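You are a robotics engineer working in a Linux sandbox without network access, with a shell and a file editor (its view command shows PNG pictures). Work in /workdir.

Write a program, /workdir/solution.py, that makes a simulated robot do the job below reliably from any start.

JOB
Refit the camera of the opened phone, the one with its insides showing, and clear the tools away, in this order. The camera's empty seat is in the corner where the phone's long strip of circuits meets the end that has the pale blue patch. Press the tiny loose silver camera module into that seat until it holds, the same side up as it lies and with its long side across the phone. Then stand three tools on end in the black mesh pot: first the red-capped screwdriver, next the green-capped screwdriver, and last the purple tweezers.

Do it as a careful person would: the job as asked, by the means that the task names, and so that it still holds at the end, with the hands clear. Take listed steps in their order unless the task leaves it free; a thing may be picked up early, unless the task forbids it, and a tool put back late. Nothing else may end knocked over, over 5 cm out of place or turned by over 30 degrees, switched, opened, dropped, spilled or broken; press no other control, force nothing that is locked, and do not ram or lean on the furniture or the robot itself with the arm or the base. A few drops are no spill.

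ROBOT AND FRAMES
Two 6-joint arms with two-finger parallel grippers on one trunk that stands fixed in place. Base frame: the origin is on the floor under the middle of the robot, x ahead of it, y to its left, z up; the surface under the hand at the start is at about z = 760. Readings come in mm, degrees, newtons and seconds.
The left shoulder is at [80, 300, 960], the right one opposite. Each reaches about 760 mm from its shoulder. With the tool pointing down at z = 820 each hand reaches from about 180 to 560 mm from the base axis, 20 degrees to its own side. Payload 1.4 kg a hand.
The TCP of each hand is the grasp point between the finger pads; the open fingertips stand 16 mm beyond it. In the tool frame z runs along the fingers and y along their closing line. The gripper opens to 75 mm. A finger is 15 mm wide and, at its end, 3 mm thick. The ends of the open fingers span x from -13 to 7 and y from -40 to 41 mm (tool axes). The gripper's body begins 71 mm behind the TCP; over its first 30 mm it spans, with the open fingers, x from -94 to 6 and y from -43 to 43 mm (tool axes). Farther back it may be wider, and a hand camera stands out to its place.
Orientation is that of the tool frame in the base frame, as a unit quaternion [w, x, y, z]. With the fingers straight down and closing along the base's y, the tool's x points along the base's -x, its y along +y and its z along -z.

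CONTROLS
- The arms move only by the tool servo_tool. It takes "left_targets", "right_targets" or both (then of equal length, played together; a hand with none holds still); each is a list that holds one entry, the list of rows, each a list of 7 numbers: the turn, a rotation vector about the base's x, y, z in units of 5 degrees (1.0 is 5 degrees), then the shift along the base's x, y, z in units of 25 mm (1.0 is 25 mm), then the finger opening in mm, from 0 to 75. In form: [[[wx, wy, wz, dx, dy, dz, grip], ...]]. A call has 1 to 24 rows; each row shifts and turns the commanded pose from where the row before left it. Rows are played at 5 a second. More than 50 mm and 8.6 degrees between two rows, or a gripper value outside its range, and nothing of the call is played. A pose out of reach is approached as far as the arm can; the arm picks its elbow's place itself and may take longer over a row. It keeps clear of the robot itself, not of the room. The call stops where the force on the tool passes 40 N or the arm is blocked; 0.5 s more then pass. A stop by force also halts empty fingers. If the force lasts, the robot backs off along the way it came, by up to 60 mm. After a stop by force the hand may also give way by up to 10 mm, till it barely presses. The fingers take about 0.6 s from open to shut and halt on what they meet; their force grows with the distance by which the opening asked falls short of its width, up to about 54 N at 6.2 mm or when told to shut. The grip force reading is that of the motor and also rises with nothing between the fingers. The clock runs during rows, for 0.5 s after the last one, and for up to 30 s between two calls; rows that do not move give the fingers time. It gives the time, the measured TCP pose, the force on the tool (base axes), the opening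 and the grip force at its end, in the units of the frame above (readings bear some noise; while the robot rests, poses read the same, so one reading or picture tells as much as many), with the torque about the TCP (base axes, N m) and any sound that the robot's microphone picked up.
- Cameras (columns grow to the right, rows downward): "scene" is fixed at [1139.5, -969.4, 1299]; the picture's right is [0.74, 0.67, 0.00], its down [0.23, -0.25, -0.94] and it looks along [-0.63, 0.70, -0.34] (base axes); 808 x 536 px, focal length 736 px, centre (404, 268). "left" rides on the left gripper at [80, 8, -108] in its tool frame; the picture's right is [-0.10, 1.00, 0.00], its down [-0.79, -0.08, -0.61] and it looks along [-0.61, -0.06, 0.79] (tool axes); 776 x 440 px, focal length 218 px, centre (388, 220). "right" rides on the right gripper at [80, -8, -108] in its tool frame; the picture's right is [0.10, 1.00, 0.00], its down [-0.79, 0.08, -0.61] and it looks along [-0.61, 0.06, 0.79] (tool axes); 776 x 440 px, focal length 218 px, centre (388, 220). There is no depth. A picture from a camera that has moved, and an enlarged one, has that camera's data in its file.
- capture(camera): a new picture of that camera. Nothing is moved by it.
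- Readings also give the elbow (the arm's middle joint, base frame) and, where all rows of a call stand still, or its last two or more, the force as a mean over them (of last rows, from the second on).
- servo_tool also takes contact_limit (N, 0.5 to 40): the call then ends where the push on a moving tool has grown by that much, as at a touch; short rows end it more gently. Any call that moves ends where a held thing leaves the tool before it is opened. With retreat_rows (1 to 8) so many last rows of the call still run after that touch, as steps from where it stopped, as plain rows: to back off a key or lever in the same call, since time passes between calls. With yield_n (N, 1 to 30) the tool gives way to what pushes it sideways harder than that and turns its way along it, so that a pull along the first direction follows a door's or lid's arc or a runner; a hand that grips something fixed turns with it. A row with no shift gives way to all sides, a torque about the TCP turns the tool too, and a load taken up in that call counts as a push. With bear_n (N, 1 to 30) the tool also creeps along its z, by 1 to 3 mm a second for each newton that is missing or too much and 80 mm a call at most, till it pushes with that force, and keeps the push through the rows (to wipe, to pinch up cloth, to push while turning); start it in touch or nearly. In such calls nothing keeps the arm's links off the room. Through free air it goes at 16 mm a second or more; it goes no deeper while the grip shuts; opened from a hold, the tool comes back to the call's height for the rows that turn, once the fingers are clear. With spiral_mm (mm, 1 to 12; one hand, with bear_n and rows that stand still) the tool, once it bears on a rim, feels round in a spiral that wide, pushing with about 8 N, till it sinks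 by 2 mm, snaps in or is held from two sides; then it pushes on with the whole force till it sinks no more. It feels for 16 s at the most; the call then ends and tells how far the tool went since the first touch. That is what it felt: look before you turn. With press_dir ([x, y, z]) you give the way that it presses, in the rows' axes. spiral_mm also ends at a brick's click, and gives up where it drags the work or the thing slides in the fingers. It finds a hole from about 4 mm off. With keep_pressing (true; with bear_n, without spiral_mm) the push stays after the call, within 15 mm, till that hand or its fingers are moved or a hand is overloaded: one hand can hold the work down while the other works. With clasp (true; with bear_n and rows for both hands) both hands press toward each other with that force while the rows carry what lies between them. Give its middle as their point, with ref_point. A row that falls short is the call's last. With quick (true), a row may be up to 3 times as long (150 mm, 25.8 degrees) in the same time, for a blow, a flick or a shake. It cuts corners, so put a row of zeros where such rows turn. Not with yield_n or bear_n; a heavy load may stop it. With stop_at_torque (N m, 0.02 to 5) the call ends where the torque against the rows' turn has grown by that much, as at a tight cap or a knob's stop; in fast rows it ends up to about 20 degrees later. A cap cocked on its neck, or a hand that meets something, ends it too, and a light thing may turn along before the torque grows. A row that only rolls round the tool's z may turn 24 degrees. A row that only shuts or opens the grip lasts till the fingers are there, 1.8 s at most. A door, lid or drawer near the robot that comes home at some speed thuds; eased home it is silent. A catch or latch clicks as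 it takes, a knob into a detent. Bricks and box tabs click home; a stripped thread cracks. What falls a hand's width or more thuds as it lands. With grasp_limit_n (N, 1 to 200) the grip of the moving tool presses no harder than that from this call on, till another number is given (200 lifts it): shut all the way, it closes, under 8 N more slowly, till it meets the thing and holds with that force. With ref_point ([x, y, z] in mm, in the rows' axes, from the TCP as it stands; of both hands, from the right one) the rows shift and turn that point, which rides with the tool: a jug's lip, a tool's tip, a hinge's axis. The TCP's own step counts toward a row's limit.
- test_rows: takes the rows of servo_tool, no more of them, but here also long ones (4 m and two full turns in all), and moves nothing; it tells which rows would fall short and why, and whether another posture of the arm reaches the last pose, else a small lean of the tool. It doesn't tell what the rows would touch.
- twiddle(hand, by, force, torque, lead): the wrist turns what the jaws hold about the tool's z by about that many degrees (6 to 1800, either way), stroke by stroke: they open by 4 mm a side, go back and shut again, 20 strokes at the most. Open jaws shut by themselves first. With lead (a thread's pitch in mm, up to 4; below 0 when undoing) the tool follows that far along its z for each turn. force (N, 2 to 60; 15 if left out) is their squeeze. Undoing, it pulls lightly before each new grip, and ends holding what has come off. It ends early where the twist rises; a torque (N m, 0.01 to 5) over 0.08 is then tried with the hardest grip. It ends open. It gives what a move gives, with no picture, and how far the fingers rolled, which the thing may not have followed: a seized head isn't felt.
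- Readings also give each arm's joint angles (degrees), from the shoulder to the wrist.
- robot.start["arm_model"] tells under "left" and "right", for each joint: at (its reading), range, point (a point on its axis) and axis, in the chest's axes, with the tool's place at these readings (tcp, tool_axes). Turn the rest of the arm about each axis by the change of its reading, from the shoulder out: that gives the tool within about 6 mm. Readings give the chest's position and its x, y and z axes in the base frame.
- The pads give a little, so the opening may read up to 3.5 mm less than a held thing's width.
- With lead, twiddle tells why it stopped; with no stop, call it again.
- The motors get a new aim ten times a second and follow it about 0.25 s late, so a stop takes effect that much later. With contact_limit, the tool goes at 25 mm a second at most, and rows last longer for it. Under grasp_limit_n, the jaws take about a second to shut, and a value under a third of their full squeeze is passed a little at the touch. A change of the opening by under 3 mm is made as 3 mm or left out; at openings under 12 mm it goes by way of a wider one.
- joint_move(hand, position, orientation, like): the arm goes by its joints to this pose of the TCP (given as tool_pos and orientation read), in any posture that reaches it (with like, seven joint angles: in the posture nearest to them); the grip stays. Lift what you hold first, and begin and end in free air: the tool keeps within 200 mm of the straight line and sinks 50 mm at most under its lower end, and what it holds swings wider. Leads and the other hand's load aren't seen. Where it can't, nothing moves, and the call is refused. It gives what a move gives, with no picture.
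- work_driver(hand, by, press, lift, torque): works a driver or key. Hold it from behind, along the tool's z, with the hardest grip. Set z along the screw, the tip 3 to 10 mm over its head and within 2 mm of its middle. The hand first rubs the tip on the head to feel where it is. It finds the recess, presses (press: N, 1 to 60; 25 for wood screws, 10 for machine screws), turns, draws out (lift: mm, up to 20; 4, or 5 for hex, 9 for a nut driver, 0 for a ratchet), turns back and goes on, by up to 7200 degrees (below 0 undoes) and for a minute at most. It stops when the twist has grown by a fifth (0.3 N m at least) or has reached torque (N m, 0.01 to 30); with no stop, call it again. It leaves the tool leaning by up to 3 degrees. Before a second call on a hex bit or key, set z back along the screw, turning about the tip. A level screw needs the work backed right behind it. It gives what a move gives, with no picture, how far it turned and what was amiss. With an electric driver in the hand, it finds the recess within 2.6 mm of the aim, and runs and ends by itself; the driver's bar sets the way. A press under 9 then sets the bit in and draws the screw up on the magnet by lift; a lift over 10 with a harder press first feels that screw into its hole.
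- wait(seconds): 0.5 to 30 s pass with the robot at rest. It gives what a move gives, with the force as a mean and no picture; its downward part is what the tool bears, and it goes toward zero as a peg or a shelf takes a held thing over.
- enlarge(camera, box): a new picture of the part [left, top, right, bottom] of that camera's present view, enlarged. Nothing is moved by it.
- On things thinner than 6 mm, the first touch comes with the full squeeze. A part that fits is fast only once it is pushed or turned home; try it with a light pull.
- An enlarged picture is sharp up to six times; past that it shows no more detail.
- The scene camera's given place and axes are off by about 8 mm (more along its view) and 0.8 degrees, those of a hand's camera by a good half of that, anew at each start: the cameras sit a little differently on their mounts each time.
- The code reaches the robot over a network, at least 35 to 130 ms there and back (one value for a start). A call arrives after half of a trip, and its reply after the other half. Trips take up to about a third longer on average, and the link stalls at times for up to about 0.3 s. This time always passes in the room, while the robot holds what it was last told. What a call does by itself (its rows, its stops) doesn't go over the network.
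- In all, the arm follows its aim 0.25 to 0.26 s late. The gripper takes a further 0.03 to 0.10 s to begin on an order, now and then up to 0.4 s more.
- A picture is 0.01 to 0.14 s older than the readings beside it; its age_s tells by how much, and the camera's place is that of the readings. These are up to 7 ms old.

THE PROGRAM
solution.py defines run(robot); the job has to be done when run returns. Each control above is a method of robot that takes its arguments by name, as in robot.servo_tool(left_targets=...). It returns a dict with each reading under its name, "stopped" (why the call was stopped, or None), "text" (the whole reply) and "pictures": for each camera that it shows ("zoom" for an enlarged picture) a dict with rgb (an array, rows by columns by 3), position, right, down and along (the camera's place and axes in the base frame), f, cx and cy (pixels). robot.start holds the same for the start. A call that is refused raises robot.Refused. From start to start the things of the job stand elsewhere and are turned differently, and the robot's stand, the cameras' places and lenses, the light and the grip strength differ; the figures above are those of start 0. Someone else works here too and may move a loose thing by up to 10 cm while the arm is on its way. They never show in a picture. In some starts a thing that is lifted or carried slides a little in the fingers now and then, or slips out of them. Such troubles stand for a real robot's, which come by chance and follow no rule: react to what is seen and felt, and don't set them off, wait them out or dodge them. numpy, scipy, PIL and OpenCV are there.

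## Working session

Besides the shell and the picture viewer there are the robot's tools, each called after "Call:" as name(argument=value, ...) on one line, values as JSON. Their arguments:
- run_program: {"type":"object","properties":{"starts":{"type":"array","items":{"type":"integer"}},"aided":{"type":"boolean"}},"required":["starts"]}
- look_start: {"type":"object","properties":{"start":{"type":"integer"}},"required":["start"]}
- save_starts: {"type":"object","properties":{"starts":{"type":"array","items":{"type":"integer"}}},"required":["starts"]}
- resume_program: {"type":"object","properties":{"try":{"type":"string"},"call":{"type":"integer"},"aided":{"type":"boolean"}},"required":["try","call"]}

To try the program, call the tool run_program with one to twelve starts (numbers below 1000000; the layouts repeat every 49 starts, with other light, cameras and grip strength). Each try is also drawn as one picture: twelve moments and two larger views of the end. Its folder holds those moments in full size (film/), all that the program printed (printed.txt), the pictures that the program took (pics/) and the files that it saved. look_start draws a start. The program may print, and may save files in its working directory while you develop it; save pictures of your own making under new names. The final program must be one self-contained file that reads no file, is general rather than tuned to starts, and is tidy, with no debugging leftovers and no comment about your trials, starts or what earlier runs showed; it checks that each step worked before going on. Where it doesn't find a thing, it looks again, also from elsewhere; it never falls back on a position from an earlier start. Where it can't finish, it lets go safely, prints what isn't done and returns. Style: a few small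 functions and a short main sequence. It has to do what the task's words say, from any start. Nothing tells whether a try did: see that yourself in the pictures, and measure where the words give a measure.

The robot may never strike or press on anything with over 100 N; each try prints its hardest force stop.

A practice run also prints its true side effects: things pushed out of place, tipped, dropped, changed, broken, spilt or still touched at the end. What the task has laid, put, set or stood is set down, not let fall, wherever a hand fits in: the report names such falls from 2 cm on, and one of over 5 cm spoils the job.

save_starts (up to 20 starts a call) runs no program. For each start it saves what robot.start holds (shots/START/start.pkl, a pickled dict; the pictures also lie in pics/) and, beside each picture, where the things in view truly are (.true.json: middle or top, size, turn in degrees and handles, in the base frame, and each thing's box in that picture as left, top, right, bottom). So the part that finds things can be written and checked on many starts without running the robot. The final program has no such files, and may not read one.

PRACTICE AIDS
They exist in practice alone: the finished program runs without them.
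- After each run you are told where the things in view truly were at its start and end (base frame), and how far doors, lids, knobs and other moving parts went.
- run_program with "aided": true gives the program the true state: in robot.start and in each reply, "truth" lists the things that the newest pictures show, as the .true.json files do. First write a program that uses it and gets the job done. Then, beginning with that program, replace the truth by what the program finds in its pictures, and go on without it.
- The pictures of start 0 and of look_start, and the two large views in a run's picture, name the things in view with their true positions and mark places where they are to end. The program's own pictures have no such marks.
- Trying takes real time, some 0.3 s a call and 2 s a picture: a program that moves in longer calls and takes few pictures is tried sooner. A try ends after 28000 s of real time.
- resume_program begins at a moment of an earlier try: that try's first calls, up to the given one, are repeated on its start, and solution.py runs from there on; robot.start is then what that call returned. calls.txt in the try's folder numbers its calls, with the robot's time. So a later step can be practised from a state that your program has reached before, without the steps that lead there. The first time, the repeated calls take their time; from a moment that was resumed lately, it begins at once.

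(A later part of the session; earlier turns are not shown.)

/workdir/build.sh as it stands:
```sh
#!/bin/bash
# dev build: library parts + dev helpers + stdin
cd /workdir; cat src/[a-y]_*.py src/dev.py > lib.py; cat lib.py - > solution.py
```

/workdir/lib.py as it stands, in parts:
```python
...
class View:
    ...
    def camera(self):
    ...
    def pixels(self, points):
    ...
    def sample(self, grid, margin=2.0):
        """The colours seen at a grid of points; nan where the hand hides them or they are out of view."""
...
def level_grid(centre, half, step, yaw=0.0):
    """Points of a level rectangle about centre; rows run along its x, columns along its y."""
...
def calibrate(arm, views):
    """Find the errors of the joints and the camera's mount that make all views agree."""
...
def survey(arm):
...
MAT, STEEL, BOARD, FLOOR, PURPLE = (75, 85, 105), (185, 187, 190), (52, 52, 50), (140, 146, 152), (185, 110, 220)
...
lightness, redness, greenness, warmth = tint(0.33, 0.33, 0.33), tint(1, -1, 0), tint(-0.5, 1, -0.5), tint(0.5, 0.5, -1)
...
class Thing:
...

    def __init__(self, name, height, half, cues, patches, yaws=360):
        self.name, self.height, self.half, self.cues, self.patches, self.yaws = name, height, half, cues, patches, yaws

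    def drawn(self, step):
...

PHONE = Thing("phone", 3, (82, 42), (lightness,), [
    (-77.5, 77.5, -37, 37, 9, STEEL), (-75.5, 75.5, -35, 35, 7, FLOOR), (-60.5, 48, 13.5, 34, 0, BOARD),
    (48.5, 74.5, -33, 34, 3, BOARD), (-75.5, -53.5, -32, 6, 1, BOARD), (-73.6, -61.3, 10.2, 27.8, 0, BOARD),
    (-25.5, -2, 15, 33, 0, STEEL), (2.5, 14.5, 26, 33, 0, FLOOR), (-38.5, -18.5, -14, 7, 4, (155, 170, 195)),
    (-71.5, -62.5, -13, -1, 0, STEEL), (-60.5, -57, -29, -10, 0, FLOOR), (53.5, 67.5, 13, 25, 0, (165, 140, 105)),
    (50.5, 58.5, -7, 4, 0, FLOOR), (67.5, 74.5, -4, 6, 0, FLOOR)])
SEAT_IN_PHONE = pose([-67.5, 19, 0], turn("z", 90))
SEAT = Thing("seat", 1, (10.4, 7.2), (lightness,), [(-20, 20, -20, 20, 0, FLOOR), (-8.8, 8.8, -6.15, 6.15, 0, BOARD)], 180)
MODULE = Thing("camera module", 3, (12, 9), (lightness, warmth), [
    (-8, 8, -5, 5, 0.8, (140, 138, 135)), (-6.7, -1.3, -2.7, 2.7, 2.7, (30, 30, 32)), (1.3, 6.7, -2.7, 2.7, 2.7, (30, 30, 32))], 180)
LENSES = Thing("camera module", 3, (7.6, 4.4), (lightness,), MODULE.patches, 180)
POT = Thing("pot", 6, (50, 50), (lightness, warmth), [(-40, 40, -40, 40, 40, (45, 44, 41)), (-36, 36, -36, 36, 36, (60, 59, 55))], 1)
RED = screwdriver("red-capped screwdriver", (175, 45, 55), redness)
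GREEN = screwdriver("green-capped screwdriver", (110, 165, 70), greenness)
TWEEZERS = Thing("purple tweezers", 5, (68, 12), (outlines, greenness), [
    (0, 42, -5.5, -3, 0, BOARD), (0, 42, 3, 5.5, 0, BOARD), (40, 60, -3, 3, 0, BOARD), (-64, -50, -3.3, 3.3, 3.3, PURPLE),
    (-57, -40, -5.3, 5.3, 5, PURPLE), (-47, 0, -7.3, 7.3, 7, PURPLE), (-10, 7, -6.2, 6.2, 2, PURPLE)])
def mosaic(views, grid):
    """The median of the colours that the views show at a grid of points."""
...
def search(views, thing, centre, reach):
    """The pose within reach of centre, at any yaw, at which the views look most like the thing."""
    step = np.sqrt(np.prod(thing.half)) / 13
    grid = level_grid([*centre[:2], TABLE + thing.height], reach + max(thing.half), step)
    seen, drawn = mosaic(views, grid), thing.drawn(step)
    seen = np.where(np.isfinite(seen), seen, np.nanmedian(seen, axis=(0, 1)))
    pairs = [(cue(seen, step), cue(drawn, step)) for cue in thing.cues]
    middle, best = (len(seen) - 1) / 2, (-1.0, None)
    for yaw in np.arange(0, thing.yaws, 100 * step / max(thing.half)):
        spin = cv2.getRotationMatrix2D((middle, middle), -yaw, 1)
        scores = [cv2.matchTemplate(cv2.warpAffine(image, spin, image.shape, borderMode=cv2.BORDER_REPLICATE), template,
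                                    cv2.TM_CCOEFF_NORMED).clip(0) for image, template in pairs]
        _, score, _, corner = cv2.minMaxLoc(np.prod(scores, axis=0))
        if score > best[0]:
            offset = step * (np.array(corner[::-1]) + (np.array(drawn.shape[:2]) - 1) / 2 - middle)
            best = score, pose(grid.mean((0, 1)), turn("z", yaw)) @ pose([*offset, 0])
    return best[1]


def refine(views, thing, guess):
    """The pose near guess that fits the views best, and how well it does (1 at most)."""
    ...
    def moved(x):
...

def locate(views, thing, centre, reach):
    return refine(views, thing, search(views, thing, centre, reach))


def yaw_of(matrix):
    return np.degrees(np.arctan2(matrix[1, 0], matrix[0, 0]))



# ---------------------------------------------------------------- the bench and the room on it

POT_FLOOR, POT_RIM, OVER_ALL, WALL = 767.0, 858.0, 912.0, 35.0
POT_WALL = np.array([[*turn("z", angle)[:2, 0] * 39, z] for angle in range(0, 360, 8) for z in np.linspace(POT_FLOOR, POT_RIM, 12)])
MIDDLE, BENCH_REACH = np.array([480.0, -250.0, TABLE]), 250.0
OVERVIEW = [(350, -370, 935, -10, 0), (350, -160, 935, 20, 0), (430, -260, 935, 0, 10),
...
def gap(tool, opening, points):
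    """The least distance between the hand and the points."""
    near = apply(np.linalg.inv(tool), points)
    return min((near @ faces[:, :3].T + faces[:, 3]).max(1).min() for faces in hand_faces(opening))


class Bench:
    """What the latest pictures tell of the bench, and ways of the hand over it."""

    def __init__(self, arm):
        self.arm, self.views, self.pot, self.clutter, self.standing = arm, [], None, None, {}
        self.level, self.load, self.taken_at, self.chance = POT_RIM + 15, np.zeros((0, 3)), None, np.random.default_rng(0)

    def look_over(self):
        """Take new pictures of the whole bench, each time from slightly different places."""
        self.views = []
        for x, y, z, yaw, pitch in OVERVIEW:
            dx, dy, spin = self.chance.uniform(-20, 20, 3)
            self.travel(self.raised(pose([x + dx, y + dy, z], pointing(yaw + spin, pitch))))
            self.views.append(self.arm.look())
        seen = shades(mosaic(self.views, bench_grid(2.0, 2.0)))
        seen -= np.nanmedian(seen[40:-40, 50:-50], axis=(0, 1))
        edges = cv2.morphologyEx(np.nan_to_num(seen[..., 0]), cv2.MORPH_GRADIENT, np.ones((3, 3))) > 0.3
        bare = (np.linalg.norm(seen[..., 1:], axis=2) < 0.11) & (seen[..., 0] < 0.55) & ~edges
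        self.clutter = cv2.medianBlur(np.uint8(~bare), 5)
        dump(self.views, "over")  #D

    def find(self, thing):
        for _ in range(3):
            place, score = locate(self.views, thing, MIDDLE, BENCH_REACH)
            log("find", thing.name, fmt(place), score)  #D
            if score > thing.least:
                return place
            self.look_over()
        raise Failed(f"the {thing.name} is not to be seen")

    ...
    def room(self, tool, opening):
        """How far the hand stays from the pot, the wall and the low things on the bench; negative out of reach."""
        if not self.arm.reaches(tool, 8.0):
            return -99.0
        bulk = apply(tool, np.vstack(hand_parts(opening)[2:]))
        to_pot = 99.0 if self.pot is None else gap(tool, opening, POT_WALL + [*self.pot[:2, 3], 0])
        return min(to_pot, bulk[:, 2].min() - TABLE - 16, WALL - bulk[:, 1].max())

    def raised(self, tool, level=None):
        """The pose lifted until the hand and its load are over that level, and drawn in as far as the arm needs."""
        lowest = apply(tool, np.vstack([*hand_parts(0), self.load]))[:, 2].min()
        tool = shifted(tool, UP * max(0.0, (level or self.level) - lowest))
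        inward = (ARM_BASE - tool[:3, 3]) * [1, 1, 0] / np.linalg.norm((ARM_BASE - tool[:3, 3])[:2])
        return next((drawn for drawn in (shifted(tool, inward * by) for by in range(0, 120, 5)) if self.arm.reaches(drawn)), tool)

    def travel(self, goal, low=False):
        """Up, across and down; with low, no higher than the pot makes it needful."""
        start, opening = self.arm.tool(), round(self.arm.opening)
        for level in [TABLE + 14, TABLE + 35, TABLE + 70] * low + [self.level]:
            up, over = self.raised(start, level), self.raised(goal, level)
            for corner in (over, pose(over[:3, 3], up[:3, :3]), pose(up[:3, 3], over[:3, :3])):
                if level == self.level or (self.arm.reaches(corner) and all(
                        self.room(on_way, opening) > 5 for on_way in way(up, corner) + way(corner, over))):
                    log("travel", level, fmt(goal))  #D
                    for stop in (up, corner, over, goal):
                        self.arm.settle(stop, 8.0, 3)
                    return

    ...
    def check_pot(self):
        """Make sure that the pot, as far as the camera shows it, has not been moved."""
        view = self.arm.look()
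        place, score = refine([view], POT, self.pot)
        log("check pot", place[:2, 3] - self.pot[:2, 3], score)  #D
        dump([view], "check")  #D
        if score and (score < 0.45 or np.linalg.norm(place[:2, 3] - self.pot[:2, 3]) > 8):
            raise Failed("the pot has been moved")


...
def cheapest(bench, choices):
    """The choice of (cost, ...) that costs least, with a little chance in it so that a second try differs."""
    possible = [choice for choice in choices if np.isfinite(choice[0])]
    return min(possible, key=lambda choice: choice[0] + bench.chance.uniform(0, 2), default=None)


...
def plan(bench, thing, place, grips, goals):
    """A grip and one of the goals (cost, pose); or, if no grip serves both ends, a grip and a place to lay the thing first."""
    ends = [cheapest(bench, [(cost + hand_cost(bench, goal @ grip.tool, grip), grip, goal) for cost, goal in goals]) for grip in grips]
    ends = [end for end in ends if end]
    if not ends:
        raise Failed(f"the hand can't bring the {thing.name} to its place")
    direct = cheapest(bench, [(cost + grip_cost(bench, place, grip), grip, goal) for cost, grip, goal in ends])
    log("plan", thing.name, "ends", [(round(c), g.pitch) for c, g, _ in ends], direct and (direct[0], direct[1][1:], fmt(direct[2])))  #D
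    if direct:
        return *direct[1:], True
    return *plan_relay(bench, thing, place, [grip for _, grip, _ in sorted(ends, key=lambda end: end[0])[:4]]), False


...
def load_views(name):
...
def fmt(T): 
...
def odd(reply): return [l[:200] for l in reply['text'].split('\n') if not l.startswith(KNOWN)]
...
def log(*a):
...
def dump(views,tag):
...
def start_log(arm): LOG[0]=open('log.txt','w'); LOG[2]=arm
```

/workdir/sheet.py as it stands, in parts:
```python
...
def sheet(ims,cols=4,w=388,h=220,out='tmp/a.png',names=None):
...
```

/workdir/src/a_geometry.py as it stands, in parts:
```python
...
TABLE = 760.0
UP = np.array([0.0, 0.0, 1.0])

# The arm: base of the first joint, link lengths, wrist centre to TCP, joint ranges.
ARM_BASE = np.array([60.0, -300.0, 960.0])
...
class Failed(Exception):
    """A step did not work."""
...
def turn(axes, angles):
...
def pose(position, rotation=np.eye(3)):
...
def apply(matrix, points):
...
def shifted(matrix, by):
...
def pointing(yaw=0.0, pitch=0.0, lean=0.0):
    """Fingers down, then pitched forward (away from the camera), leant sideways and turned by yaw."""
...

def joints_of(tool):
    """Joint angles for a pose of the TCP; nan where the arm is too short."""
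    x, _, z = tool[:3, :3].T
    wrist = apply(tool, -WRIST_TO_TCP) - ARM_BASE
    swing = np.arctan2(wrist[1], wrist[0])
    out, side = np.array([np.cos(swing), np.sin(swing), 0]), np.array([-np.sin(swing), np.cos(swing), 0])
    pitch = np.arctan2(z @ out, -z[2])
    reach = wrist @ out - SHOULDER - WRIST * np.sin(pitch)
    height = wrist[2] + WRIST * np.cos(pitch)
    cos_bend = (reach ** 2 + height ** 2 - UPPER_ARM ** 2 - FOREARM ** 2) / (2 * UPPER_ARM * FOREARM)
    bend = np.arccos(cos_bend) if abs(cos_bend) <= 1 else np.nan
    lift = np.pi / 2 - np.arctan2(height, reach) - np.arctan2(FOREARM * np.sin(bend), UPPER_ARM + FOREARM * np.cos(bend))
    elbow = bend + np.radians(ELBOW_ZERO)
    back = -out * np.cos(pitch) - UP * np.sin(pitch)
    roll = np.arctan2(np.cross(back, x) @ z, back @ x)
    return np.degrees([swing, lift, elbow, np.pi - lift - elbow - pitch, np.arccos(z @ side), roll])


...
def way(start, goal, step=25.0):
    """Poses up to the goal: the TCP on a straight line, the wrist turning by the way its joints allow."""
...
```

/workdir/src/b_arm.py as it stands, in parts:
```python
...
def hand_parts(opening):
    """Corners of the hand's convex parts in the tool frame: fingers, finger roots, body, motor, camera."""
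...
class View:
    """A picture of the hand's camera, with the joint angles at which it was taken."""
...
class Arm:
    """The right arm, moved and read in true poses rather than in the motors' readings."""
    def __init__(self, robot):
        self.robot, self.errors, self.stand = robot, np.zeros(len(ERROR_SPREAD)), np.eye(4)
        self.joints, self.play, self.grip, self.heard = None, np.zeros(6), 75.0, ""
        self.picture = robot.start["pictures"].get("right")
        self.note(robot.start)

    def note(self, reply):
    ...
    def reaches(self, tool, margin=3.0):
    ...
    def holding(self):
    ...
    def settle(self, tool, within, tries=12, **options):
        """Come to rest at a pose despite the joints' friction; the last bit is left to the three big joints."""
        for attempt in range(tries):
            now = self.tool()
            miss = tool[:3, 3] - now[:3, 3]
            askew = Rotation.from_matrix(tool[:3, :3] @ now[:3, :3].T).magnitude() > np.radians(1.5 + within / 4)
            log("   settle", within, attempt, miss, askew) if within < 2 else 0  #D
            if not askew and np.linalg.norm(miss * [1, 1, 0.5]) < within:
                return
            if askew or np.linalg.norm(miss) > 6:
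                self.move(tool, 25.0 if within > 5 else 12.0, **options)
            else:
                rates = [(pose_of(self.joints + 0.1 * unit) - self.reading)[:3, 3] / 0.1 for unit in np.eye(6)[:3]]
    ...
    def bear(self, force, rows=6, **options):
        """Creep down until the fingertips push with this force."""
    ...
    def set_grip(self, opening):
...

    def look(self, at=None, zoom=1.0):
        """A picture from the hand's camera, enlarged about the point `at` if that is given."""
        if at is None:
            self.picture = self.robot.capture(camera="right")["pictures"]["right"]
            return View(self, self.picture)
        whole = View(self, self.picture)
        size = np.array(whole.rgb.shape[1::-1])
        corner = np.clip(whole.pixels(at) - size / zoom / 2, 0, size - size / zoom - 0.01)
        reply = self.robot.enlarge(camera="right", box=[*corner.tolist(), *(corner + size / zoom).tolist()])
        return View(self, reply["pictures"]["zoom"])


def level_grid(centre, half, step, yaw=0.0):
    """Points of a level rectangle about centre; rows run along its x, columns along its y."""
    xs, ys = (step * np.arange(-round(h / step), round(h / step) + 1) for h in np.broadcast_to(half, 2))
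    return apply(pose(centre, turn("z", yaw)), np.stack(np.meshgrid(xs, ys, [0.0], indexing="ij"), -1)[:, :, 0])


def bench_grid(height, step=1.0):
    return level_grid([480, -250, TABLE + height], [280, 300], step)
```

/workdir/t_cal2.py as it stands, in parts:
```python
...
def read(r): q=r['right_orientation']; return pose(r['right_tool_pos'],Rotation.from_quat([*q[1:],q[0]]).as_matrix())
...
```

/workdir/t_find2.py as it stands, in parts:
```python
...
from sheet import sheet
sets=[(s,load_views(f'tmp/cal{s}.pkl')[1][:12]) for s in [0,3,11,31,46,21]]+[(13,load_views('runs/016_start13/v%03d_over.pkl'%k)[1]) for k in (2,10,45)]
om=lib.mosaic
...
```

View /workdir/tmp/a.png

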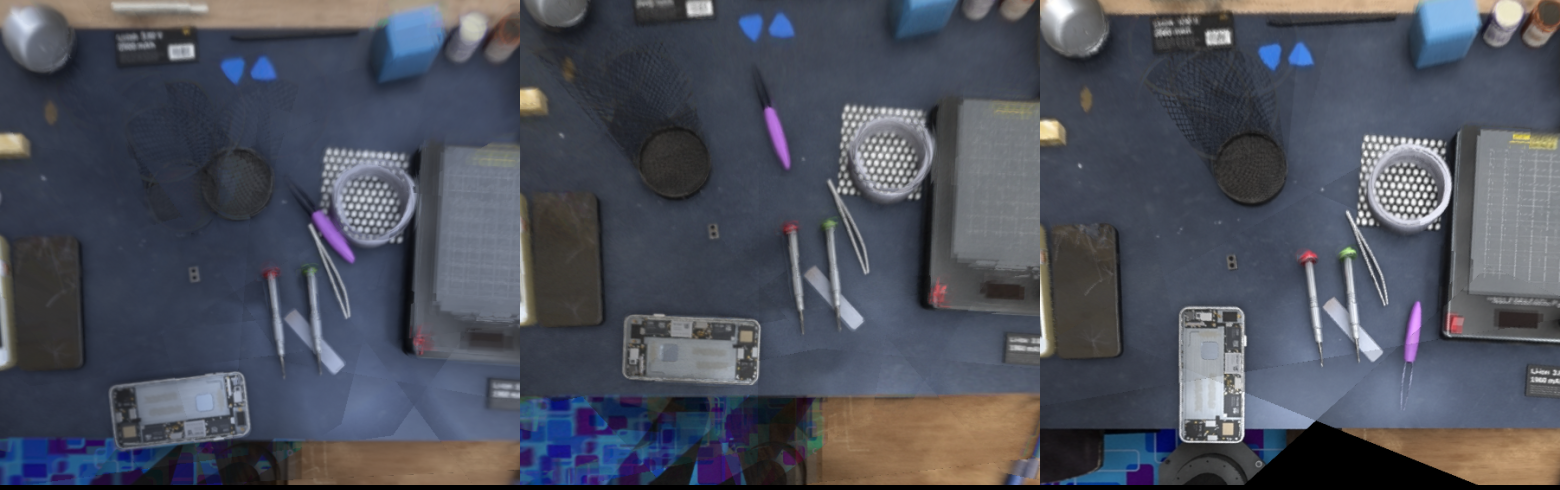

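```bash
cd /workdir; sed -i 's/PHONE = Thing("phone", 3, (82, 42), (lightness,)/PHONE = Thing("phone", 3, (82, 42), (lightness, outlines)/; s/POT = Thing("pot", 6, (50, 50), (lightness, warmth)/POT = Thing("pot", 6, (50, 50), (warmth,)/' src/d_find.py; ./build.sh </dev/null
cat > t_vox.py <<'E'
from lib import *
from sheet import sheet
ims=[]
for f,c in [('v018_pot',(564,-193)),('v031_pot',(567,-188)),('v044_pot',(567,-189)),('v045_over',(567,-189))]:
    arm,V,D=load_views('runs/016_start13/%s.pkl'%f)
    p,sc=locate(V,POT,np.array(c),110); print(f,p[:2,3],sc,[np.round(v.camera()[:3,3]) for v in V])
    G=np.array([level_grid([*c,z],54,2.0) for z in range(775,900,4)])
    S=np.array([v.sample(G.reshape(-1,G.shape[2],3)).reshape(G.shape) for v in V]); L=np.log(S+12)
    ref=np.nanmedian(L,axis=(0,1,2,3)); L=L-ref
    out=[]
    for w,t in [((.33,.33,.33),.5),((1,-1,0),.6),((-.5,1,-.5),.25),((.5,-1,.5),.3)]:
        q=L@w; n=np.isfinite(q).sum(0); m=np.where(n>=2,np.nanmin(np.where(np.isfinite(q),q,9),axis=0),0); k=m>t
        print('  ',w,'max %.2f'%m.max(),k.sum(),G[k].mean(0) if k.any() else '')
        out.append(k)
    for ax in (0,1,2):
        im=np.zeros(out[0].any(ax).shape+(3,),np.uint8)
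        for k,col in zip(out,[(200,200,200),(0,0,255),(0,255,0),(255,0,255)]): im[k.any(ax)]=col
        ims.append(cv2.resize(im[::-1],(220,220 if ax==0 else 256),interpolation=cv2.INTER_NEAREST))
sheet(ims,6,230,260)
E
python t_vox.py
```

```text
v018_pot [ 561.19 -193.56] 0.8650148661286796 [array([ 520., -299., 1011.]), array([ 474., -265.,  992.]), array([ 451., -206., 1001.])]
   (0.33, 0.33, 0.33) max 1.09 1078 [ 592.58 -184.87  869.88]
   (1, -1, 0) max 0.80 22 [ 575.64 -161.82  862.45]
   (-0.5, 1, -0.5) max 0.06 0 
   (0.5, -1, 0.5) max 0.39 10 [ 574.  -163.   864.2]
v031_pot [ 569.71 -186.86] 0.8511748625623841 [array([ 517., -294., 1010.]), array([ 474., -266.,  992.]), array([ 450., -206., 1000.])]
   (0.33, 0.33, 0.33) max 1.12 1863 [ 593.67 -187.32  855.04]
   (1, -1, 0) max 1.21 217 [ 583.56 -152.68  861.78]
   (-0.5, 1, -0.5) max 0.46 197 [ 604.33 -200.51  861.34]
   (0.5, -1, 0.5) max 0.65 184 [ 583.46 -152.53  861.35]
v044_pot [ 548.85 -197.44] 0.6033077007493239 [array([ 522., -289., 1007.]), array([ 481., -261.,  996.]), array([ 455., -204., 1001.])]
   (0.33, 0.33, 0.33) max 0.96 4092 [ 599.34 -189.88  860.46]
   (1, -1, 0) max 0.51 0 
   (-0.5, 1, -0.5) max 0.07 0 
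   (0.5, -1, 0.5) max 0.50 845 [ 574.47 -187.01  828.23]
v045_over [ 567.72 -188.68] 0.8469035252626921 [array([ 263., -395., 1048.]), array([ 254., -207., 1046.]), array([ 334., -290., 1031.]), array([ 417., -386., 1009.]), array([ 410., -213., 1009.])]
   (0.33, 0.33, 0.33) max 1.16 11675 [ 595.73 -189.91  872.88]
   (1, -1, 0) max 1.30 122 [ 580.21 -154.84  866.21]
   (-0.5, 1, -0.5) max 0.46 165 [ 602.98 -201.05  864.94]
   (0.5, -1, 0.5) max 0.70 1384 [ 584.56 -181.67  846.32]
```

View /workdir/tmp/a.png

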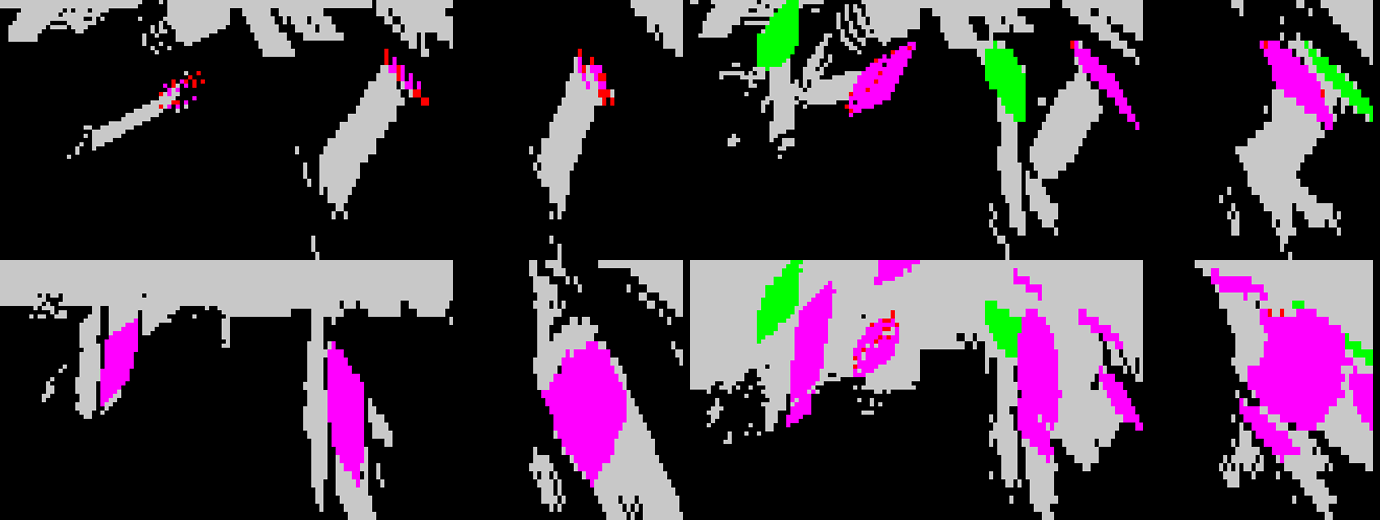

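```bash
cd /workdir; cat > t_vox2.py <<'E'
from lib import *
from sheet import sheet
ims=[]
for f,c in [('v018_pot',(562,-193)),('v031_pot',(567,-188)),('v044_pot',(567,-189))]:
    arm,V,D=load_views('runs/016_start13/%s.pkl'%f)
    for v in V:
        im=cv2.resize(v.rgb[...,::-1],None,fx=3,fy=3,interpolation=cv2.INTER_CUBIC); print(f,v.joints)
        for z in (762,858):
            for p in v.pixels(np.array([[c[0]+40*np.cos(a),c[1]+40*np.sin(a),z] for a in np.arange(0,6.28,.3)])): cv2.circle(im,tuple(int(x) for x in p*3+1),2,(0,255,255),-1)
        u=int(v.pixels(np.array([*c,830.]))[0]*3); ims.append(im[:480,u-250:u+250])
sheet(ims,5,310,300)
E
python t_vox2.py; grep -n "" runs/016_start13/calls.txt | sed -n 280,296p | cut -c1-200
```

```text
v018_pot [  8.82  52.44  34.82  76.96  65.81 -47.66]
v018_pot [ 10.12  43.97  55.69  57.15  78.7  -17.64]
v018_pot [12.59 42.72 56.04 56.21 95.64 10.86]
v031_pot [  9.51  51.16  37.39  75.43  66.28 -46.44]
v031_pot [ 10.07  43.85  55.83  56.92  78.61 -17.91]
v031_pot [12.58 41.85 57.47 54.92 95.57 10.94]
v044_pot [  9.96  57.16  26.97  81.34  66.14 -46.6 ]
v044_pot [ 10.63  45.37  52.22  57.73  79.41 -17.57]
v044_pot [12.93 43.65 54.31 56.37 95.39 10.4 ]
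280:280 488.5 s servo_tool
281:281 489.3 s servo_tool
282:282 489.4 s capture
283:283 494.6 s servo_tool
284:284 495.5 s servo_tool
285:285 497.0 s servo_tool
286:286 497.0 s capture
287:287 498.4 s servo_tool
288:288 499.6 s servo_tool
289:289 499.7 s capture
290:290 501.7 s servo_tool
291:291 507.1 s servo_tool
292:292 511.9 s servo_tool
293:293 512.0 s capture
294:294 515.8 s servo_tool
295:295 515.9 s capture
296:296 518.1 s servo_tool
```

View /workdir/tmp/a.png

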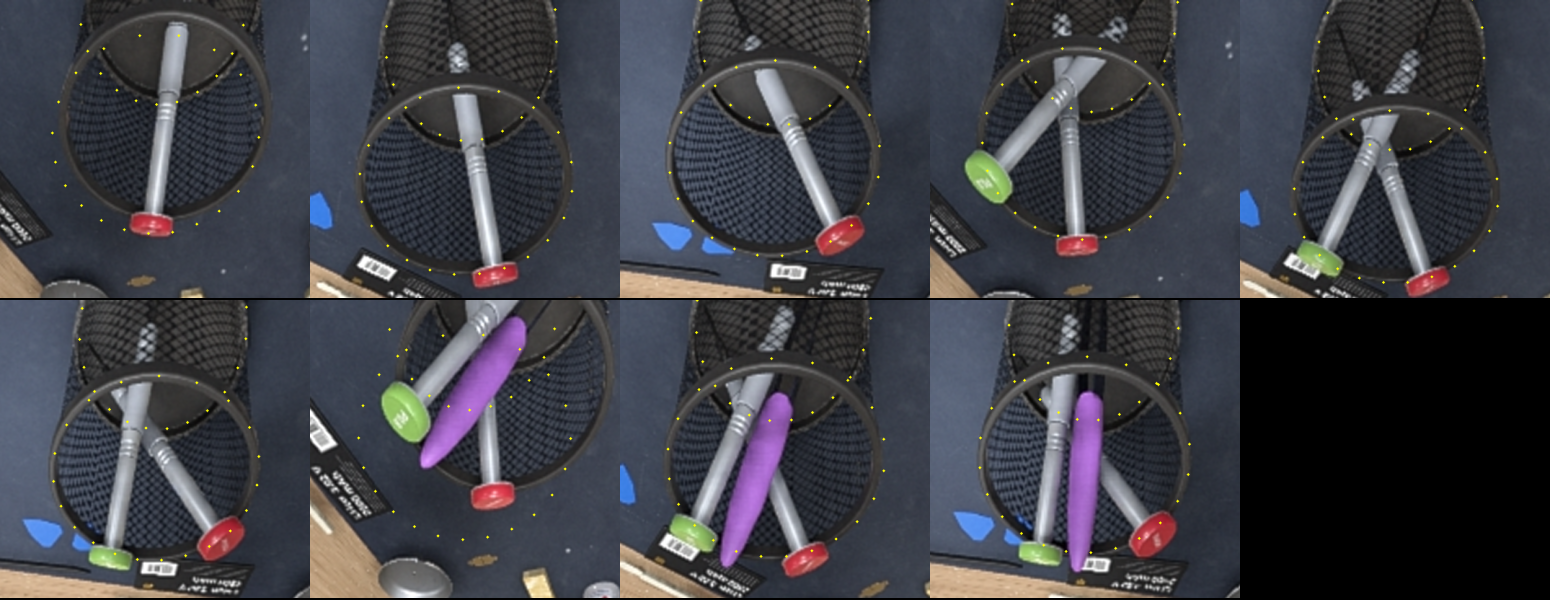

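```bash
cd /workdir; cp -r src tmp/src_v1
python - <<'E'
s=open('/workdir/src/b_arm.py').read()
s=s.replace('''            if not askew and np.linalg.norm(miss * [1, 1, 0.5]) < within:''','''            if not askew and np.linalg.norm(miss * [1, 1, 0.4]) < within * (1 + attempt / 12):''')
old=s[s.index('    def look(self, at=None'):s.index('def level_grid')]
new='''    def look(self, at=None, zoom=1.0):
        """A picture from the hand's camera once the arm rests, enlarged about the point `at` if that is given."""
        for _ in range(6):
            before = self.joints
            self.note(self.robot.wait(seconds=0.5))
            log("   still moving", self.joints - before) if np.abs(self.joints - before).max() >= 0.2 else 0  #D
            if np.abs(self.joints - before).max() < 0.2:
                break
        if at is None:
            return View(self, self.robot.capture(camera="right")["pictures"]["right"])
        whole = View(self, self.robot.start["pictures"]["right"])
        size = np.array(whole.rgb.shape[1::-1])
        corner = np.clip(whole.pixels(at) - size / zoom / 2, 0, size - size / zoom - 0.01)
        reply = self.robot.enlarge(camera="right", box=[*corner.tolist(), *(corner + size / zoom).tolist()])
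        return View(self, reply["pictures"]["zoom"])


'''
s=s.replace(old,new).replace('''        self.picture = robot.start["pictures"].get("right")\n''','')
s=s.replace('''def bench_grid(height, step=1.0):
    return level_grid([480, -250, TABLE + height], [280, 300], step)''','''@cache
def bench_grid(height, step=1.0):
    return level_grid(MIDDLE + height * UP, [280, 300], step)''')
open('/workdir/src/b_arm.py','w').write(s)
s=open('/workdir/src/a_geometry.py').read()
s=s.replace('''UP = np.array([0.0, 0.0, 1.0])
''','''MIDDLE = np.array([480.0, -250.0, TABLE])
UP = np.array([0.0, 0.0, 1.0])
''')
s=s.replace('''def joints_of(tool):''','''def yaw_of(matrix):
    return np.degrees(np.arctan2(matrix[1, 0], matrix[0, 0]))


def bearing_of(place):
    """The direction in which the arm reaches out to the place."""
    return np.degrees(np.arctan2(place[1, 3] - ARM_BASE[1], place[0, 3] - ARM_BASE[0]))


def joints_of(tool):''')
open('/workdir/src/a_geometry.py','w').write(s)
s=open('/workdir/src/d_find.py').read()
s=s[:s.index('def yaw_of')]
s=s.replace("level_grid([*centre[:2], TABLE + thing.height], reach","level_grid(centre, reach")
s=s.replace("def locate(views, thing, centre, reach):\n    return refine(views, thing, search(views, thing, centre, reach))","def locate(views, thing, centre=None, reach=250.0):\n    return refine(views, thing, search(views, thing, MIDDLE + thing.height * UP if centre is None else centre, reach))")
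s=s.replace('''    def __init__(self, name, height, half, cues, patches, yaws=360):
        self.name, self.height, self.half, self.cues, self.patches, self.yaws = name, height, half, cues, patches, yaws
''','''    def __init__(self, name, height, half, cues, patches, yaws=360, least=0.6):
        self.name, self.height, self.half, self.cues, self.patches = name, height, half, cues, patches
        self.yaws, self.least = yaws, least
''')
s=s.replace("(67.5, 74.5, -4, 6, 0, FLOOR)])","(67.5, 74.5, -4, 6, 0, FLOOR)], least=0.5)")
s=s.replace("(60, 59, 55))], 1)","(60, 59, 55))], 1, 0.72)")
s=s.replace("MODULE.patches, 180)","MODULE.patches, 180, 0.78)")
open('/workdir/src/d_find.py','w').write(s)
E
cat > src/e_bench.py <<'E'
# ---------------------------------------------------------------- the bench and the room on it

POT_FLOOR, POT_RIM, WALL = 767.0, 858.0, 35.0
POT_WALL = np.array([[*turn("z", angle)[:2, 0] * 39, z]
                     for angle in range(0, 360, 8) for z in np.linspace(POT_FLOOR, POT_RIM, 12)])
OVERVIEW = [(350, -370, 935, -10, 0), (350, -160, 935, 20, 0), (430, -260, 935, 0, 10),
            (530, -370, 945, -10, 25), (530, -170, 945, 15, 25)]
# What the log of red, green and blue must exceed the mat's by, in each of two mixes, to count as a tool's colour.
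COLOURS = {RED: [(1.7, -1.7, 0), (1.4, 0, -1.4)], GREEN: [(-9, 9, 0), (0, 2.5, -2.5)], TWEEZERS: [(3.5, -3.5, 0), (0, -4.5, 4.5)]}


@cache
def hand_faces(opening):
    return [ConvexHull(part).equations for part in hand_parts(opening)]


def gap(tool, opening, points):
    """The least distance between the hand and the points."""
    near = apply(np.linalg.inv(tool), points)
    return min((near @ faces[:, :3].T + faces[:, 3]).max(1).min() for faces in hand_faces(opening))


def clutter_in(views):
    """A map of the bench in 2 mm cells: 0 where the mat is bare, else 1."""
    seen = mosaic(views, bench_grid(2.0, 2.0))
    light, red, warm = (cue - np.nanmedian(cue[40:-40, 50:-50]) for cue in (lightness(seen, 2), redness(seen, 2), warmth(seen, 2)))
    edges = cv2.morphologyEx(np.nan_to_num(light), cv2.MORPH_GRADIENT, np.ones((3, 3))) > 0.25
    return cv2.medianBlur(np.uint8(~((np.hypot(red, warm) < 0.11) & (light < 0.55)) | edges), 5)


def tools_in(views, pot):
    """The tools whose colour all views show at one spot about the pot's rim, each with that spot."""
    spots = np.vstack([level_grid([*pot[:2, 3], z], 54, 2.0) for z in range(848, 892, 4)])
    seen = np.log(np.array([view.sample(spots) for view in views]) + 12.0)
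    seen -= np.nanmedian(np.log(mosaic(views, bench_grid(2.0, 8.0)) + 12.0), axis=(0, 1))
    shown, found = np.isfinite(seen[..., 0]).sum(0), {}
    for thing, mixes in COLOURS.items():
        coloured = ((seen @ np.transpose(mixes)).min(-1) > 1).sum(0)
        there = spots[(coloured >= 2) & (coloured > 0.7 * shown)]
        log("   in pot", thing.name, len(there), there.mean(0) if len(there) else "")  #D
        if len(there) > 15:
            found[thing] = np.median(there, axis=0)
    return found


class Bench:
    """What the latest pictures tell of the bench, and ways of the hand over it."""

    def __init__(self, arm):
        self.arm, self.views, self.clutter, self.pot, self.standing = arm, [], None, None, {}
        self.level, self.hold, self.lost_at, self.chance = POT_RIM + 15, None, None, np.random.default_rng(0)

    def look_over(self):
        """Take new pictures of the whole bench, each time from slightly different places."""
        self.views = []
        for x, y, z, yaw, pitch in OVERVIEW:
            dx, dy, spin = self.chance.uniform(-20, 20, 3)
            self.travel(self.raised(pose([x + dx, y + dy, z], pointing(yaw + spin, pitch))))
            self.views.append(self.arm.look())
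        dump(self.views, "over")  #D
        self.clutter, self.pot = clutter_in(self.views), self.find(POT)
        self.standing = tools_in(self.views, self.pot)

    def find(self, thing):
        place, score = locate(self.views, thing)
        log("find", thing.name, fmt(place), score)  #D
        if score < thing.least:
            raise Failed(f"the {thing.name} is not to be seen")
        return place

    def check_pot(self):
        """Make sure that the pot, as far as the camera shows it, has not been moved."""
        view = self.arm.look()
        place, score = refine([view], POT, self.pot)
        log("check pot", place[:2, 3] - self.pot[:2, 3], score)  #D
        dump([view], "check")  #D
        if score and (score < 0.45 or np.linalg.norm(place[:2, 3] - self.pot[:2, 3]) > 8):
            raise Failed("the pot has been moved")

    def cluttered(self, points):
        """The share of the points that are not over bare mat."""
        cells = np.round((points[:, :2] - bench_grid(2.0, 2.0)[0, 0, :2]) / 2).astype(int)
        return self.clutter[tuple(cells.clip(0, np.array(self.clutter.shape) - 1).T)].mean()

    def room(self, tool, opening):
        """How far the hand stays from the pot, the wall and the low things on the bench; negative out of reach."""
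        if not self.arm.reaches(tool, 8.0):
            return -99.0
        bulk = apply(tool, np.vstack(hand_parts(opening)[2:]))
        return min(gap(tool, opening, POT_WALL + [*self.pot[:2, 3], 0]), bulk[:, 2].min() - TABLE - 16, WALL - bulk[:, 1].max())

    def raised(self, tool, level=None):
        """The pose lifted until the hand and its load are over that level, and drawn in as far as the arm needs."""
        points = np.vstack(hand_parts(0))
        if self.hold and self.arm.holding():
            points = np.vstack([points, apply(np.linalg.inv(self.hold.tool), [self.hold.thing.half[0], 0, 0])])
        tool = shifted(tool, UP * max(0.0, (level or self.level) - apply(tool, points)[:, 2].min()))
        drawn_in = (shifted(tool, turn("z", bearing_of(tool))[:, 0] * -by) for by in range(0, 120, 5))
        return next((drawn for drawn in drawn_in if self.arm.reaches(drawn)), tool)

    def travel(self, goal, low=False):
        """Up, across and down; with low, no higher than the pot makes it needful."""
        start, opening = self.arm.tool(), round(self.arm.opening)
        for level in [TABLE + 25, TABLE + 45, TABLE + 70] * low + [self.level]:
            up, over = self.raised(start, level), self.raised(goal, level)
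            for corner in (over, pose(over[:3, 3], up[:3, :3]), pose(up[:3, 3], over[:3, :3])):
                if level == self.level or (self.arm.reaches(corner) and all(
                        self.room(on_way, opening) > 5 for on_way in way(up, corner) + way(corner, over))):
                    log("travel", level, fmt(goal)) if low else 0  #D
                    for stop in (up, corner, over, goal):
                        self.arm.settle(stop, 7.0, 3)
                    return


# ---------------------------------------------------------------- planning

# A way to take a thing from above: the pose of the tool in the thing's frame, with the fingertips on the bench.
Grip = namedtuple("Grip", "thing tool pitch width opening")


def grips_of(thing):
    if thing is MODULE:
        holds = [(0, spin, 16 if spin % 180 else 10) for spin in (0, 90, 180, 270)]
    else:
        holds = [(along, spin, 15 if thing is TWEEZERS else 9.5) for along in (-30, -5, 22) for spin in (0, 180)]
    pitches = (-20, -10) * (thing is MODULE) + (0, 10, 20, 30, 36, 42)
    return [Grip(thing, pose([along, 0, -thing.height], pointing(spin, pitch)) @ pose([-min(6, pitch / 5), 0, -16]),
                 pitch, width, round(width + 12)) for (along, spin, width), pitch in product(holds, pitches)]


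def hand_cost(bench, place, grip):
    """How awkward it is to hold the thing at that place; infinite where the hand can't be."""
    tool = place @ grip.tool
    room = bench.room(tool, grip.opening)
    if room < 6:
        return np.inf
    to_tools = min([gap(tool, grip.opening, [top]) for top in bench.standing.values()], default=99.0)
    return max(0.0, 20 - room) + max(0.0, 20 - to_tools) + max(0.0, tool[1, 3] - 100 * tool[1, 0] + 20) / 10


def grip_cost(bench, place, grip):
    fingers = [(x, side * (grip.opening / 2 + y), 16) for x in range(-12, 8, 3) for y in (0, 3, 6) for side in (-1, 1)]
    return hand_cost(bench, place, grip) + abs(grip.pitch) / 4 + 40 * bench.cluttered(apply(place @ grip.tool, fingers))


def cheapest(bench, choices):
    """The choice of (cost, ...) that costs least, with a little chance in it so that a second try differs."""
    possible = [choice for choice in choices if np.isfinite(choice[0])]
    return min(possible, key=lambda choice: choice[0] + bench.chance.uniform(0, 2), default=None)


def plan_laying(bench, place, first, onward):
    """One of the first (cost, grip), and a bare spot near the place from which an onward grip can take the thing."""
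    thing = onward[0].thing
    outline = level_grid([0, 0, 0], (thing.half[0] + 6, 18), 5.0).reshape(-1, 3)
    spots = [pose([x, y, TABLE + thing.height], turn("z", yaw) @ place[:3, :3])
             for x, y, yaw in product(range(280, 621, 15), range(-420, -79, 15), range(0, 360, 20))]
    spots.sort(key=lambda spot: np.linalg.norm(spot[:3] - place[:3], axis=0) @ [20, 0, 0, 1])
    choices = []
    for spot in (spot for spot in spots if bench.cluttered(apply(spot, outline)) == 0):
        later = min(grip_cost(bench, spot, grip) for grip in onward) + np.linalg.norm(spot[:3, 3] - place[:3, 3]) / 20
        if np.isfinite(later):
            choice = cheapest(bench, [(cost + hand_cost(bench, spot, grip) + later, grip, spot) for cost, grip in first])
            choices += [choice] if choice else []
        if len(choices) == 60:
            break
    if not choices:
        raise Failed(f"the hand has no room to move the {thing.name}")
    return cheapest(bench, choices)[1:]


def plan(bench, thing, place, goals):
    """A grip and one of the goals (cost, pose), and True; or, where the hand has to change its grip on the way,
    a grip and a spot to lay the thing on, and False."""
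    ends = [cheapest(bench, [(cost + hand_cost(bench, goal, grip), grip, goal) for cost, goal in goals])
            for grip in grips_of(thing) if abs(grip.pitch) <= 20]
    ends = sorted((end for end in ends if end), key=lambda end: end[0] + abs(end[1].pitch) / 4)
    if not ends:
        raise Failed(f"the hand can't bring the {thing.name} to its place")
    first = [(cost, grip) for grip in grips_of(thing) if np.isfinite(cost := grip_cost(bench, place, grip))]
    direct = cheapest(bench, [(cost + grip_cost(bench, place, grip), grip, goal) for cost, grip, goal in ends])
    log("plan", thing.name, "ends", [(round(c), g.pitch) for c, g, _ in ends], "direct", direct and direct[0], "first", [round(c) for c, g in first])  #D
    if direct and place[2, 3] == TABLE + thing.height:
        return *direct[1:], True
    return *plan_laying(bench, place, first, [grip for _, grip, _ in ends[:4]]), False

E
cat > src/f_job.py <<'E'
# ---------------------------------------------------------------- taking and laying

def pick(bench, place, grip):
    """Look at the thing once more from above, then shut the fingers on it with their tips on the bench."""
    arm, thing, small = bench.arm, grip.thing, grip.thing is MODULE
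    arm.set_grip(0)
    bench.travel(bench.raised(place @ grip.tool @ pose([0, 0, -20])))
    view = arm.look(place[:3, 3], 6 if small else 2)
    dump([view], "gate")  #D
    place, score = refine([view], LENSES if small else thing, place)
    log("gate", thing.name, fmt(place), score)  #D
    if score < 0.5:
        raise Failed(f"the {thing.name} is no longer there")
    bench.check_pot()
    arm.set_grip(grip.opening)
    tool = place @ grip.tool
    arm.settle(tool @ pose([0, 0, -22]), 3.0, 3, contact_limit=12)
    arm.settle(shifted(tool, 7 * UP), 1.2, 5)
    arm.bear(3)
    above = arm.tool()[2, 3] - tool[2, 3]
    log("touch", arm.tool()[:3, 3] - tool[:3, 3])  #D
    if above > 10:
        raise Failed(f"a finger landed on something beside the {thing.name}")
    arm.grip = 0
    arm.bear(3, 8, grasp_limit_n=20 if small else 40)
    dump([arm.look(place[:3, 3], 6 if small else 2)], "held")  #D
    if not arm.holding() or arm.opening > grip.width + 3:
        arm.set_grip(grip.opening)
        raise Failed(f"the fingers missed the {thing.name}")
    bench.hold, bench.taken_at = grip._replace(tool=shifted(grip.tool, UP * (arm.tool()[2, 3] - tool[2, 3]))), place


def let_go(bench, by, back):
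    """Open the fingers a little and draw them back along their length."""
    arm = bench.arm
    arm.set_grip(arm.opening + by)
    bench.hold = None
    arm.settle(arm.tool() @ pose([0, 0, -back]), 4.0, 4)


def lay(bench, spot):
    """Set what the hand holds down on the bench."""
    tool = spot @ bench.hold.tool
    bench.travel(shifted(tool, 20 * UP), low=True)
    bench.arm.settle(shifted(tool, 7 * UP), 2.0, 4)
    bench.arm.bear(2)
    let_go(bench, 10, 25)
    dump([bench.arm.look(spot[:3, 3], 2)], "laid")  #D


def put_down(bench):
    """Lay what the hand still holds on a bare spot near where it was taken."""
    lay(bench, plan_laying(bench, bench.taken_at, [(0, bench.hold)], grips_of(bench.hold.thing))[1])


def take(bench, thing, place, goals):
    """Take the thing for one of the goals and return that goal; None if it was only laid ready for a better grip."""
    grip, goal, direct = plan(bench, thing, place, goals)
    log("grip", fmt(grip.tool), grip[2:], "goal", fmt(goal), direct)  #D
    pick(bench, place, grip)
    return goal if direct else lay(bench, goal)


# ---------------------------------------------------------------- the camera module

def find_module(bench, phone):
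    """The module on the bare mat or, by closer looks, on the phone or where the hand lost it."""
    module, score = locate(bench.views, MODULE)
    log("find module", fmt(module), score)  #D
    if score > MODULE.least:
        return module
    for spot in (phone @ SEAT_IN_PHONE, phone, bench.lost_at, module):
        if spot is not None:
            centre = np.r_[spot[:2, 3], TABLE + 5]
            bench.travel(bench.raised(pose(centre, pointing(bearing_of(spot) + bench.chance.uniform(-30, 30)))))
            view = bench.arm.look(centre, 3)
            dump([view], "seek")  #D
            module, score = locate([view], LENSES, centre, 70)
            log("seek module", fmt(module), score)  #D
            if score > LENSES.least:
                return module
    raise Failed("the camera module is not to be seen")


def lies_in(module, seat):
    off = np.linalg.inv(seat) @ module
    log("module in seat", fmt(off))  #D
    return np.linalg.norm(off[:2, 3]) < 3.5 and abs(off[1, 0]) < 0.3


def drop_in_seat(bench, goal):
    """Line the module up with the seat, both seen in one picture, and let it go just over the phone's rim.

    Returns where the module then lies, and the seat.
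    """
    arm = bench.arm
    bench.travel(shifted(goal, 24 * UP) @ bench.hold.tool, low=True)
    seat = shifted(goal, UP * (TABLE + SEAT.height - goal[2, 3]))
    view = arm.look(seat[:3, 3], 5)
    dump([view], "seat")  #D
    seat, seat_score = refine([view], SEAT, seat)
    module, module_score = refine([view], LENSES, arm.tool() @ np.linalg.inv(bench.hold.tool))
    log("seat", fmt(seat), seat_score, "held", fmt(np.linalg.inv(arm.tool()) @ module), fmt(np.linalg.inv(bench.hold.tool)), module_score)  #D
    if min(seat_score, module_score) < 0.6:
        raise Failed("the seat or the module is not where it should be")
    tool = shifted(seat, UP * (goal[2, 3] - seat[2, 3])) @ np.linalg.inv(module) @ arm.tool()
    arm.settle(shifted(tool, 6 * UP), 1.5, 4)
    arm.settle(tool, 0.5, 20)
    dump([arm.look(seat[:3, 3], 6)], "drop")  #D
    let_go(bench, 6, 36)
    view = arm.look(seat[:3, 3], 5)
    dump([view], "dropped")  #D
    module, score = locate([view], LENSES, seat[:3, 3] + 4 * UP, 20)
    log("dropped", score)  #D
    if score < LENSES.least:
        raise Failed("the module has not landed by its seat")
    return module, seat


def press(bench, module):
    """Press the module home with the shut fingertips, whose narrow side must face the phone's end wall."""
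    arm = bench.arm
    choice = cheapest(bench, [(hand_cost(bench, module, grip._replace(opening=0)) + abs(grip.pitch), grip)
                              for grip in grips_of(MODULE) if grip.width == 10])
    if not choice:
        raise Failed("the hand has no room to press the module")
    tool = shifted(module @ choice[1].tool, MODULE.height * UP)
    log("press", fmt(tool), choice[1].pitch)  #D
    arm.set_grip(0)
    bench.travel(shifted(tool, 20 * UP), low=True)
    arm.settle(shifted(tool, 8 * UP), 1.0, 6)
    for force in (3, 10, 18, 30):
        arm.bear(force, 10)
        if "snap" in arm.heard and force > 10:
            break
    arm.bear(1, 12)
    arm.settle(shifted(tool, 40 * UP), 4.0, 5)
    dump([arm.look(module[:3, 3], 6)], "pressed")  #D
    if "snap" not in arm.heard:
        raise Failed("the module has not snapped in")


def refit_camera(bench):
    phone = bench.find(PHONE)
    module, seat = find_module(bench, phone), phone @ SEAT_IN_PHONE
    if not lies_in(module, seat):
        goal = take(bench, MODULE, module, [(0, seat @ pose(9 * UP, turn("z", spin))) for spin in (0, 180)])
        if goal is None:
            return False
        module, seat = drop_in_seat(bench, goal)
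        if not lies_in(module, seat):
            raise Failed("the module has missed its seat")
    press(bench, module)
    return True


# ---------------------------------------------------------------- the tools

def places_in_pot(bench, lean):
    """Poses of a tool that stands just over the pot's floor, tip down, leaning away from the hand."""
    return [(abs(side - lean) / 5 + (height + inward) / 3,
             pose([*bench.pot[:2, 3], POT_FLOOR + height], turn("z", bearing_of(bench.pot) + side + 180))
             @ pose([inward, 0, 0], turn("y", 90 - tilt)) @ pose([-63, 0, 0]))
            for side, tilt, height, inward in product(range(-40, 41, 20), (16, 20, 26), (8, 14), (8, 15))]


def lower_into_pot(bench, goal):
    arm, tool = bench.arm, goal @ bench.hold.tool
    bench.travel(bench.raised(pose([*bench.pot[:2, 3], 900], pointing(yaw_of(goal) + 180, 20)) @ pose([25, 0, 0])))
    bench.check_pot()
    bench.travel(bench.raised(tool))
    arm.settle(bench.raised(tool), 3.0, 3)
    dump([arm.look()], "above")  #D
    bench.level = POT_FLOOR + 145
    try:
        arm.settle(shifted(tool, 25 * UP), 3.0, 3, contact_limit=10)
        arm.settle(tool, 2.0, 4, contact_limit=10)
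    except Stopped:
        log("stopped in pot", odd(arm.reply))  #D
        if not arm.holding() or arm.tool()[2, 3] > tool[2, 3] + 15:
            raise
    log("inserted", arm.tool()[:3, 3] - tool[:3, 3], arm.opening)  #D
    dump([arm.look()], "inserted")  #D
    let_go(bench, 14, 35)
    dump([arm.look()], "released")  #D


def stand_in_pot(bench, thing, lean):
    if thing in bench.standing:
        return True
    goal = take(bench, thing, bench.find(thing), places_in_pot(bench, lean))
    if goal is not None:
        lower_into_pot(bench, goal)
    return False


# ---------------------------------------------------------------- the job

def keep_trying(bench, step, *details):
    """Look at the bench anew and repeat the step until it reports that it is done."""
    for _ in range(10):
        try:
            if bench.hold and not bench.arm.holding():
                bench.hold, bench.lost_at = None, bench.arm.tool()
            if bench.stale:
                bench.look_over()
            bench.stale = True
            if bench.arm.holding():
                put_down(bench)
            elif step(bench, *details):
                return True
        except (Failed, bench.arm.robot.Refused) as trouble:
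            print(f"Trying again: {trouble}")
            log("TROUBLE", trouble, odd(bench.arm.reply), fmt(bench.arm.tool()), bench.arm.opening)  #D
    return False


def run(robot):
    arm = Arm(robot)
    start_log(arm)  #D
    views = survey(arm)
    calibrate(arm, views)
    dump(views, "survey")  #D
    bench = Bench(arm)
    bench.stale = True
    keep_trying(bench, refit_camera)
    for thing, lean in ((RED, 40), (GREEN, -40), (TWEEZERS, 0)):
        keep_trying(bench, stand_in_pot, thing, lean)
        bench.stale = False
    bench.travel(bench.raised(pose([380, -300, 950], pointing())))
E
./build.sh </dev/null
cat > t_vox3.py <<'E'
from lib import *
import lib
from sheet import sheet
lib.log=print; ims=[]
for f in ['v002_over','v019_over','v032_over','v045_over']:
    arm,V,D=load_views('runs/016_start13/%s.pkl'%f)
    pot,sc=locate(V,POT); print(f,pot[:2,3],sc,len(tools_in(V,pot)))
    ims.append(np.repeat(clutter_in(V)[::-1,::-1,None]*255,3,2))
for s in [0,3,11,31,46,21]:
    V=load_views(f'tmp/cal{s}.pkl')[1][:12]; ims.append(np.repeat(clutter_in(V)[::-1,::-1,None]*255,3,2))
sheet(ims,5,301,281)
E
python t_vox3.py
```

```text
   in pot red-capped screwdriver 0 
   in pot green-capped screwdriver 0 
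   in pot purple tweezers 0 
v002_over [ 563.96 -193.71] 0.8993010562870916 0
   in pot red-capped screwdriver 190 [ 576.57 -160.93  866.51]
   in pot green-capped screwdriver 0 
   in pot purple tweezers 0 
v019_over [ 562.91 -192.87] 0.8798034173334561 1
   in pot red-capped screwdriver 174 [ 578.75 -154.78  866.11]
   in pot green-capped screwdriver 50 [ 597.14 -201.84  867.6 ]
   in pot purple tweezers 0 
v032_over [ 567.42 -188.  ] 0.8962061874009969 2
   in pot red-capped screwdriver 105 [ 579.98 -154.84  866.13]
   in pot green-capped screwdriver 101 [ 603.3  -200.6   864.04]
   in pot purple tweezers 513 [ 589.22 -186.34  857.16]
v045_over [ 567.62 -188.6 ] 0.8472109684746268 3
```

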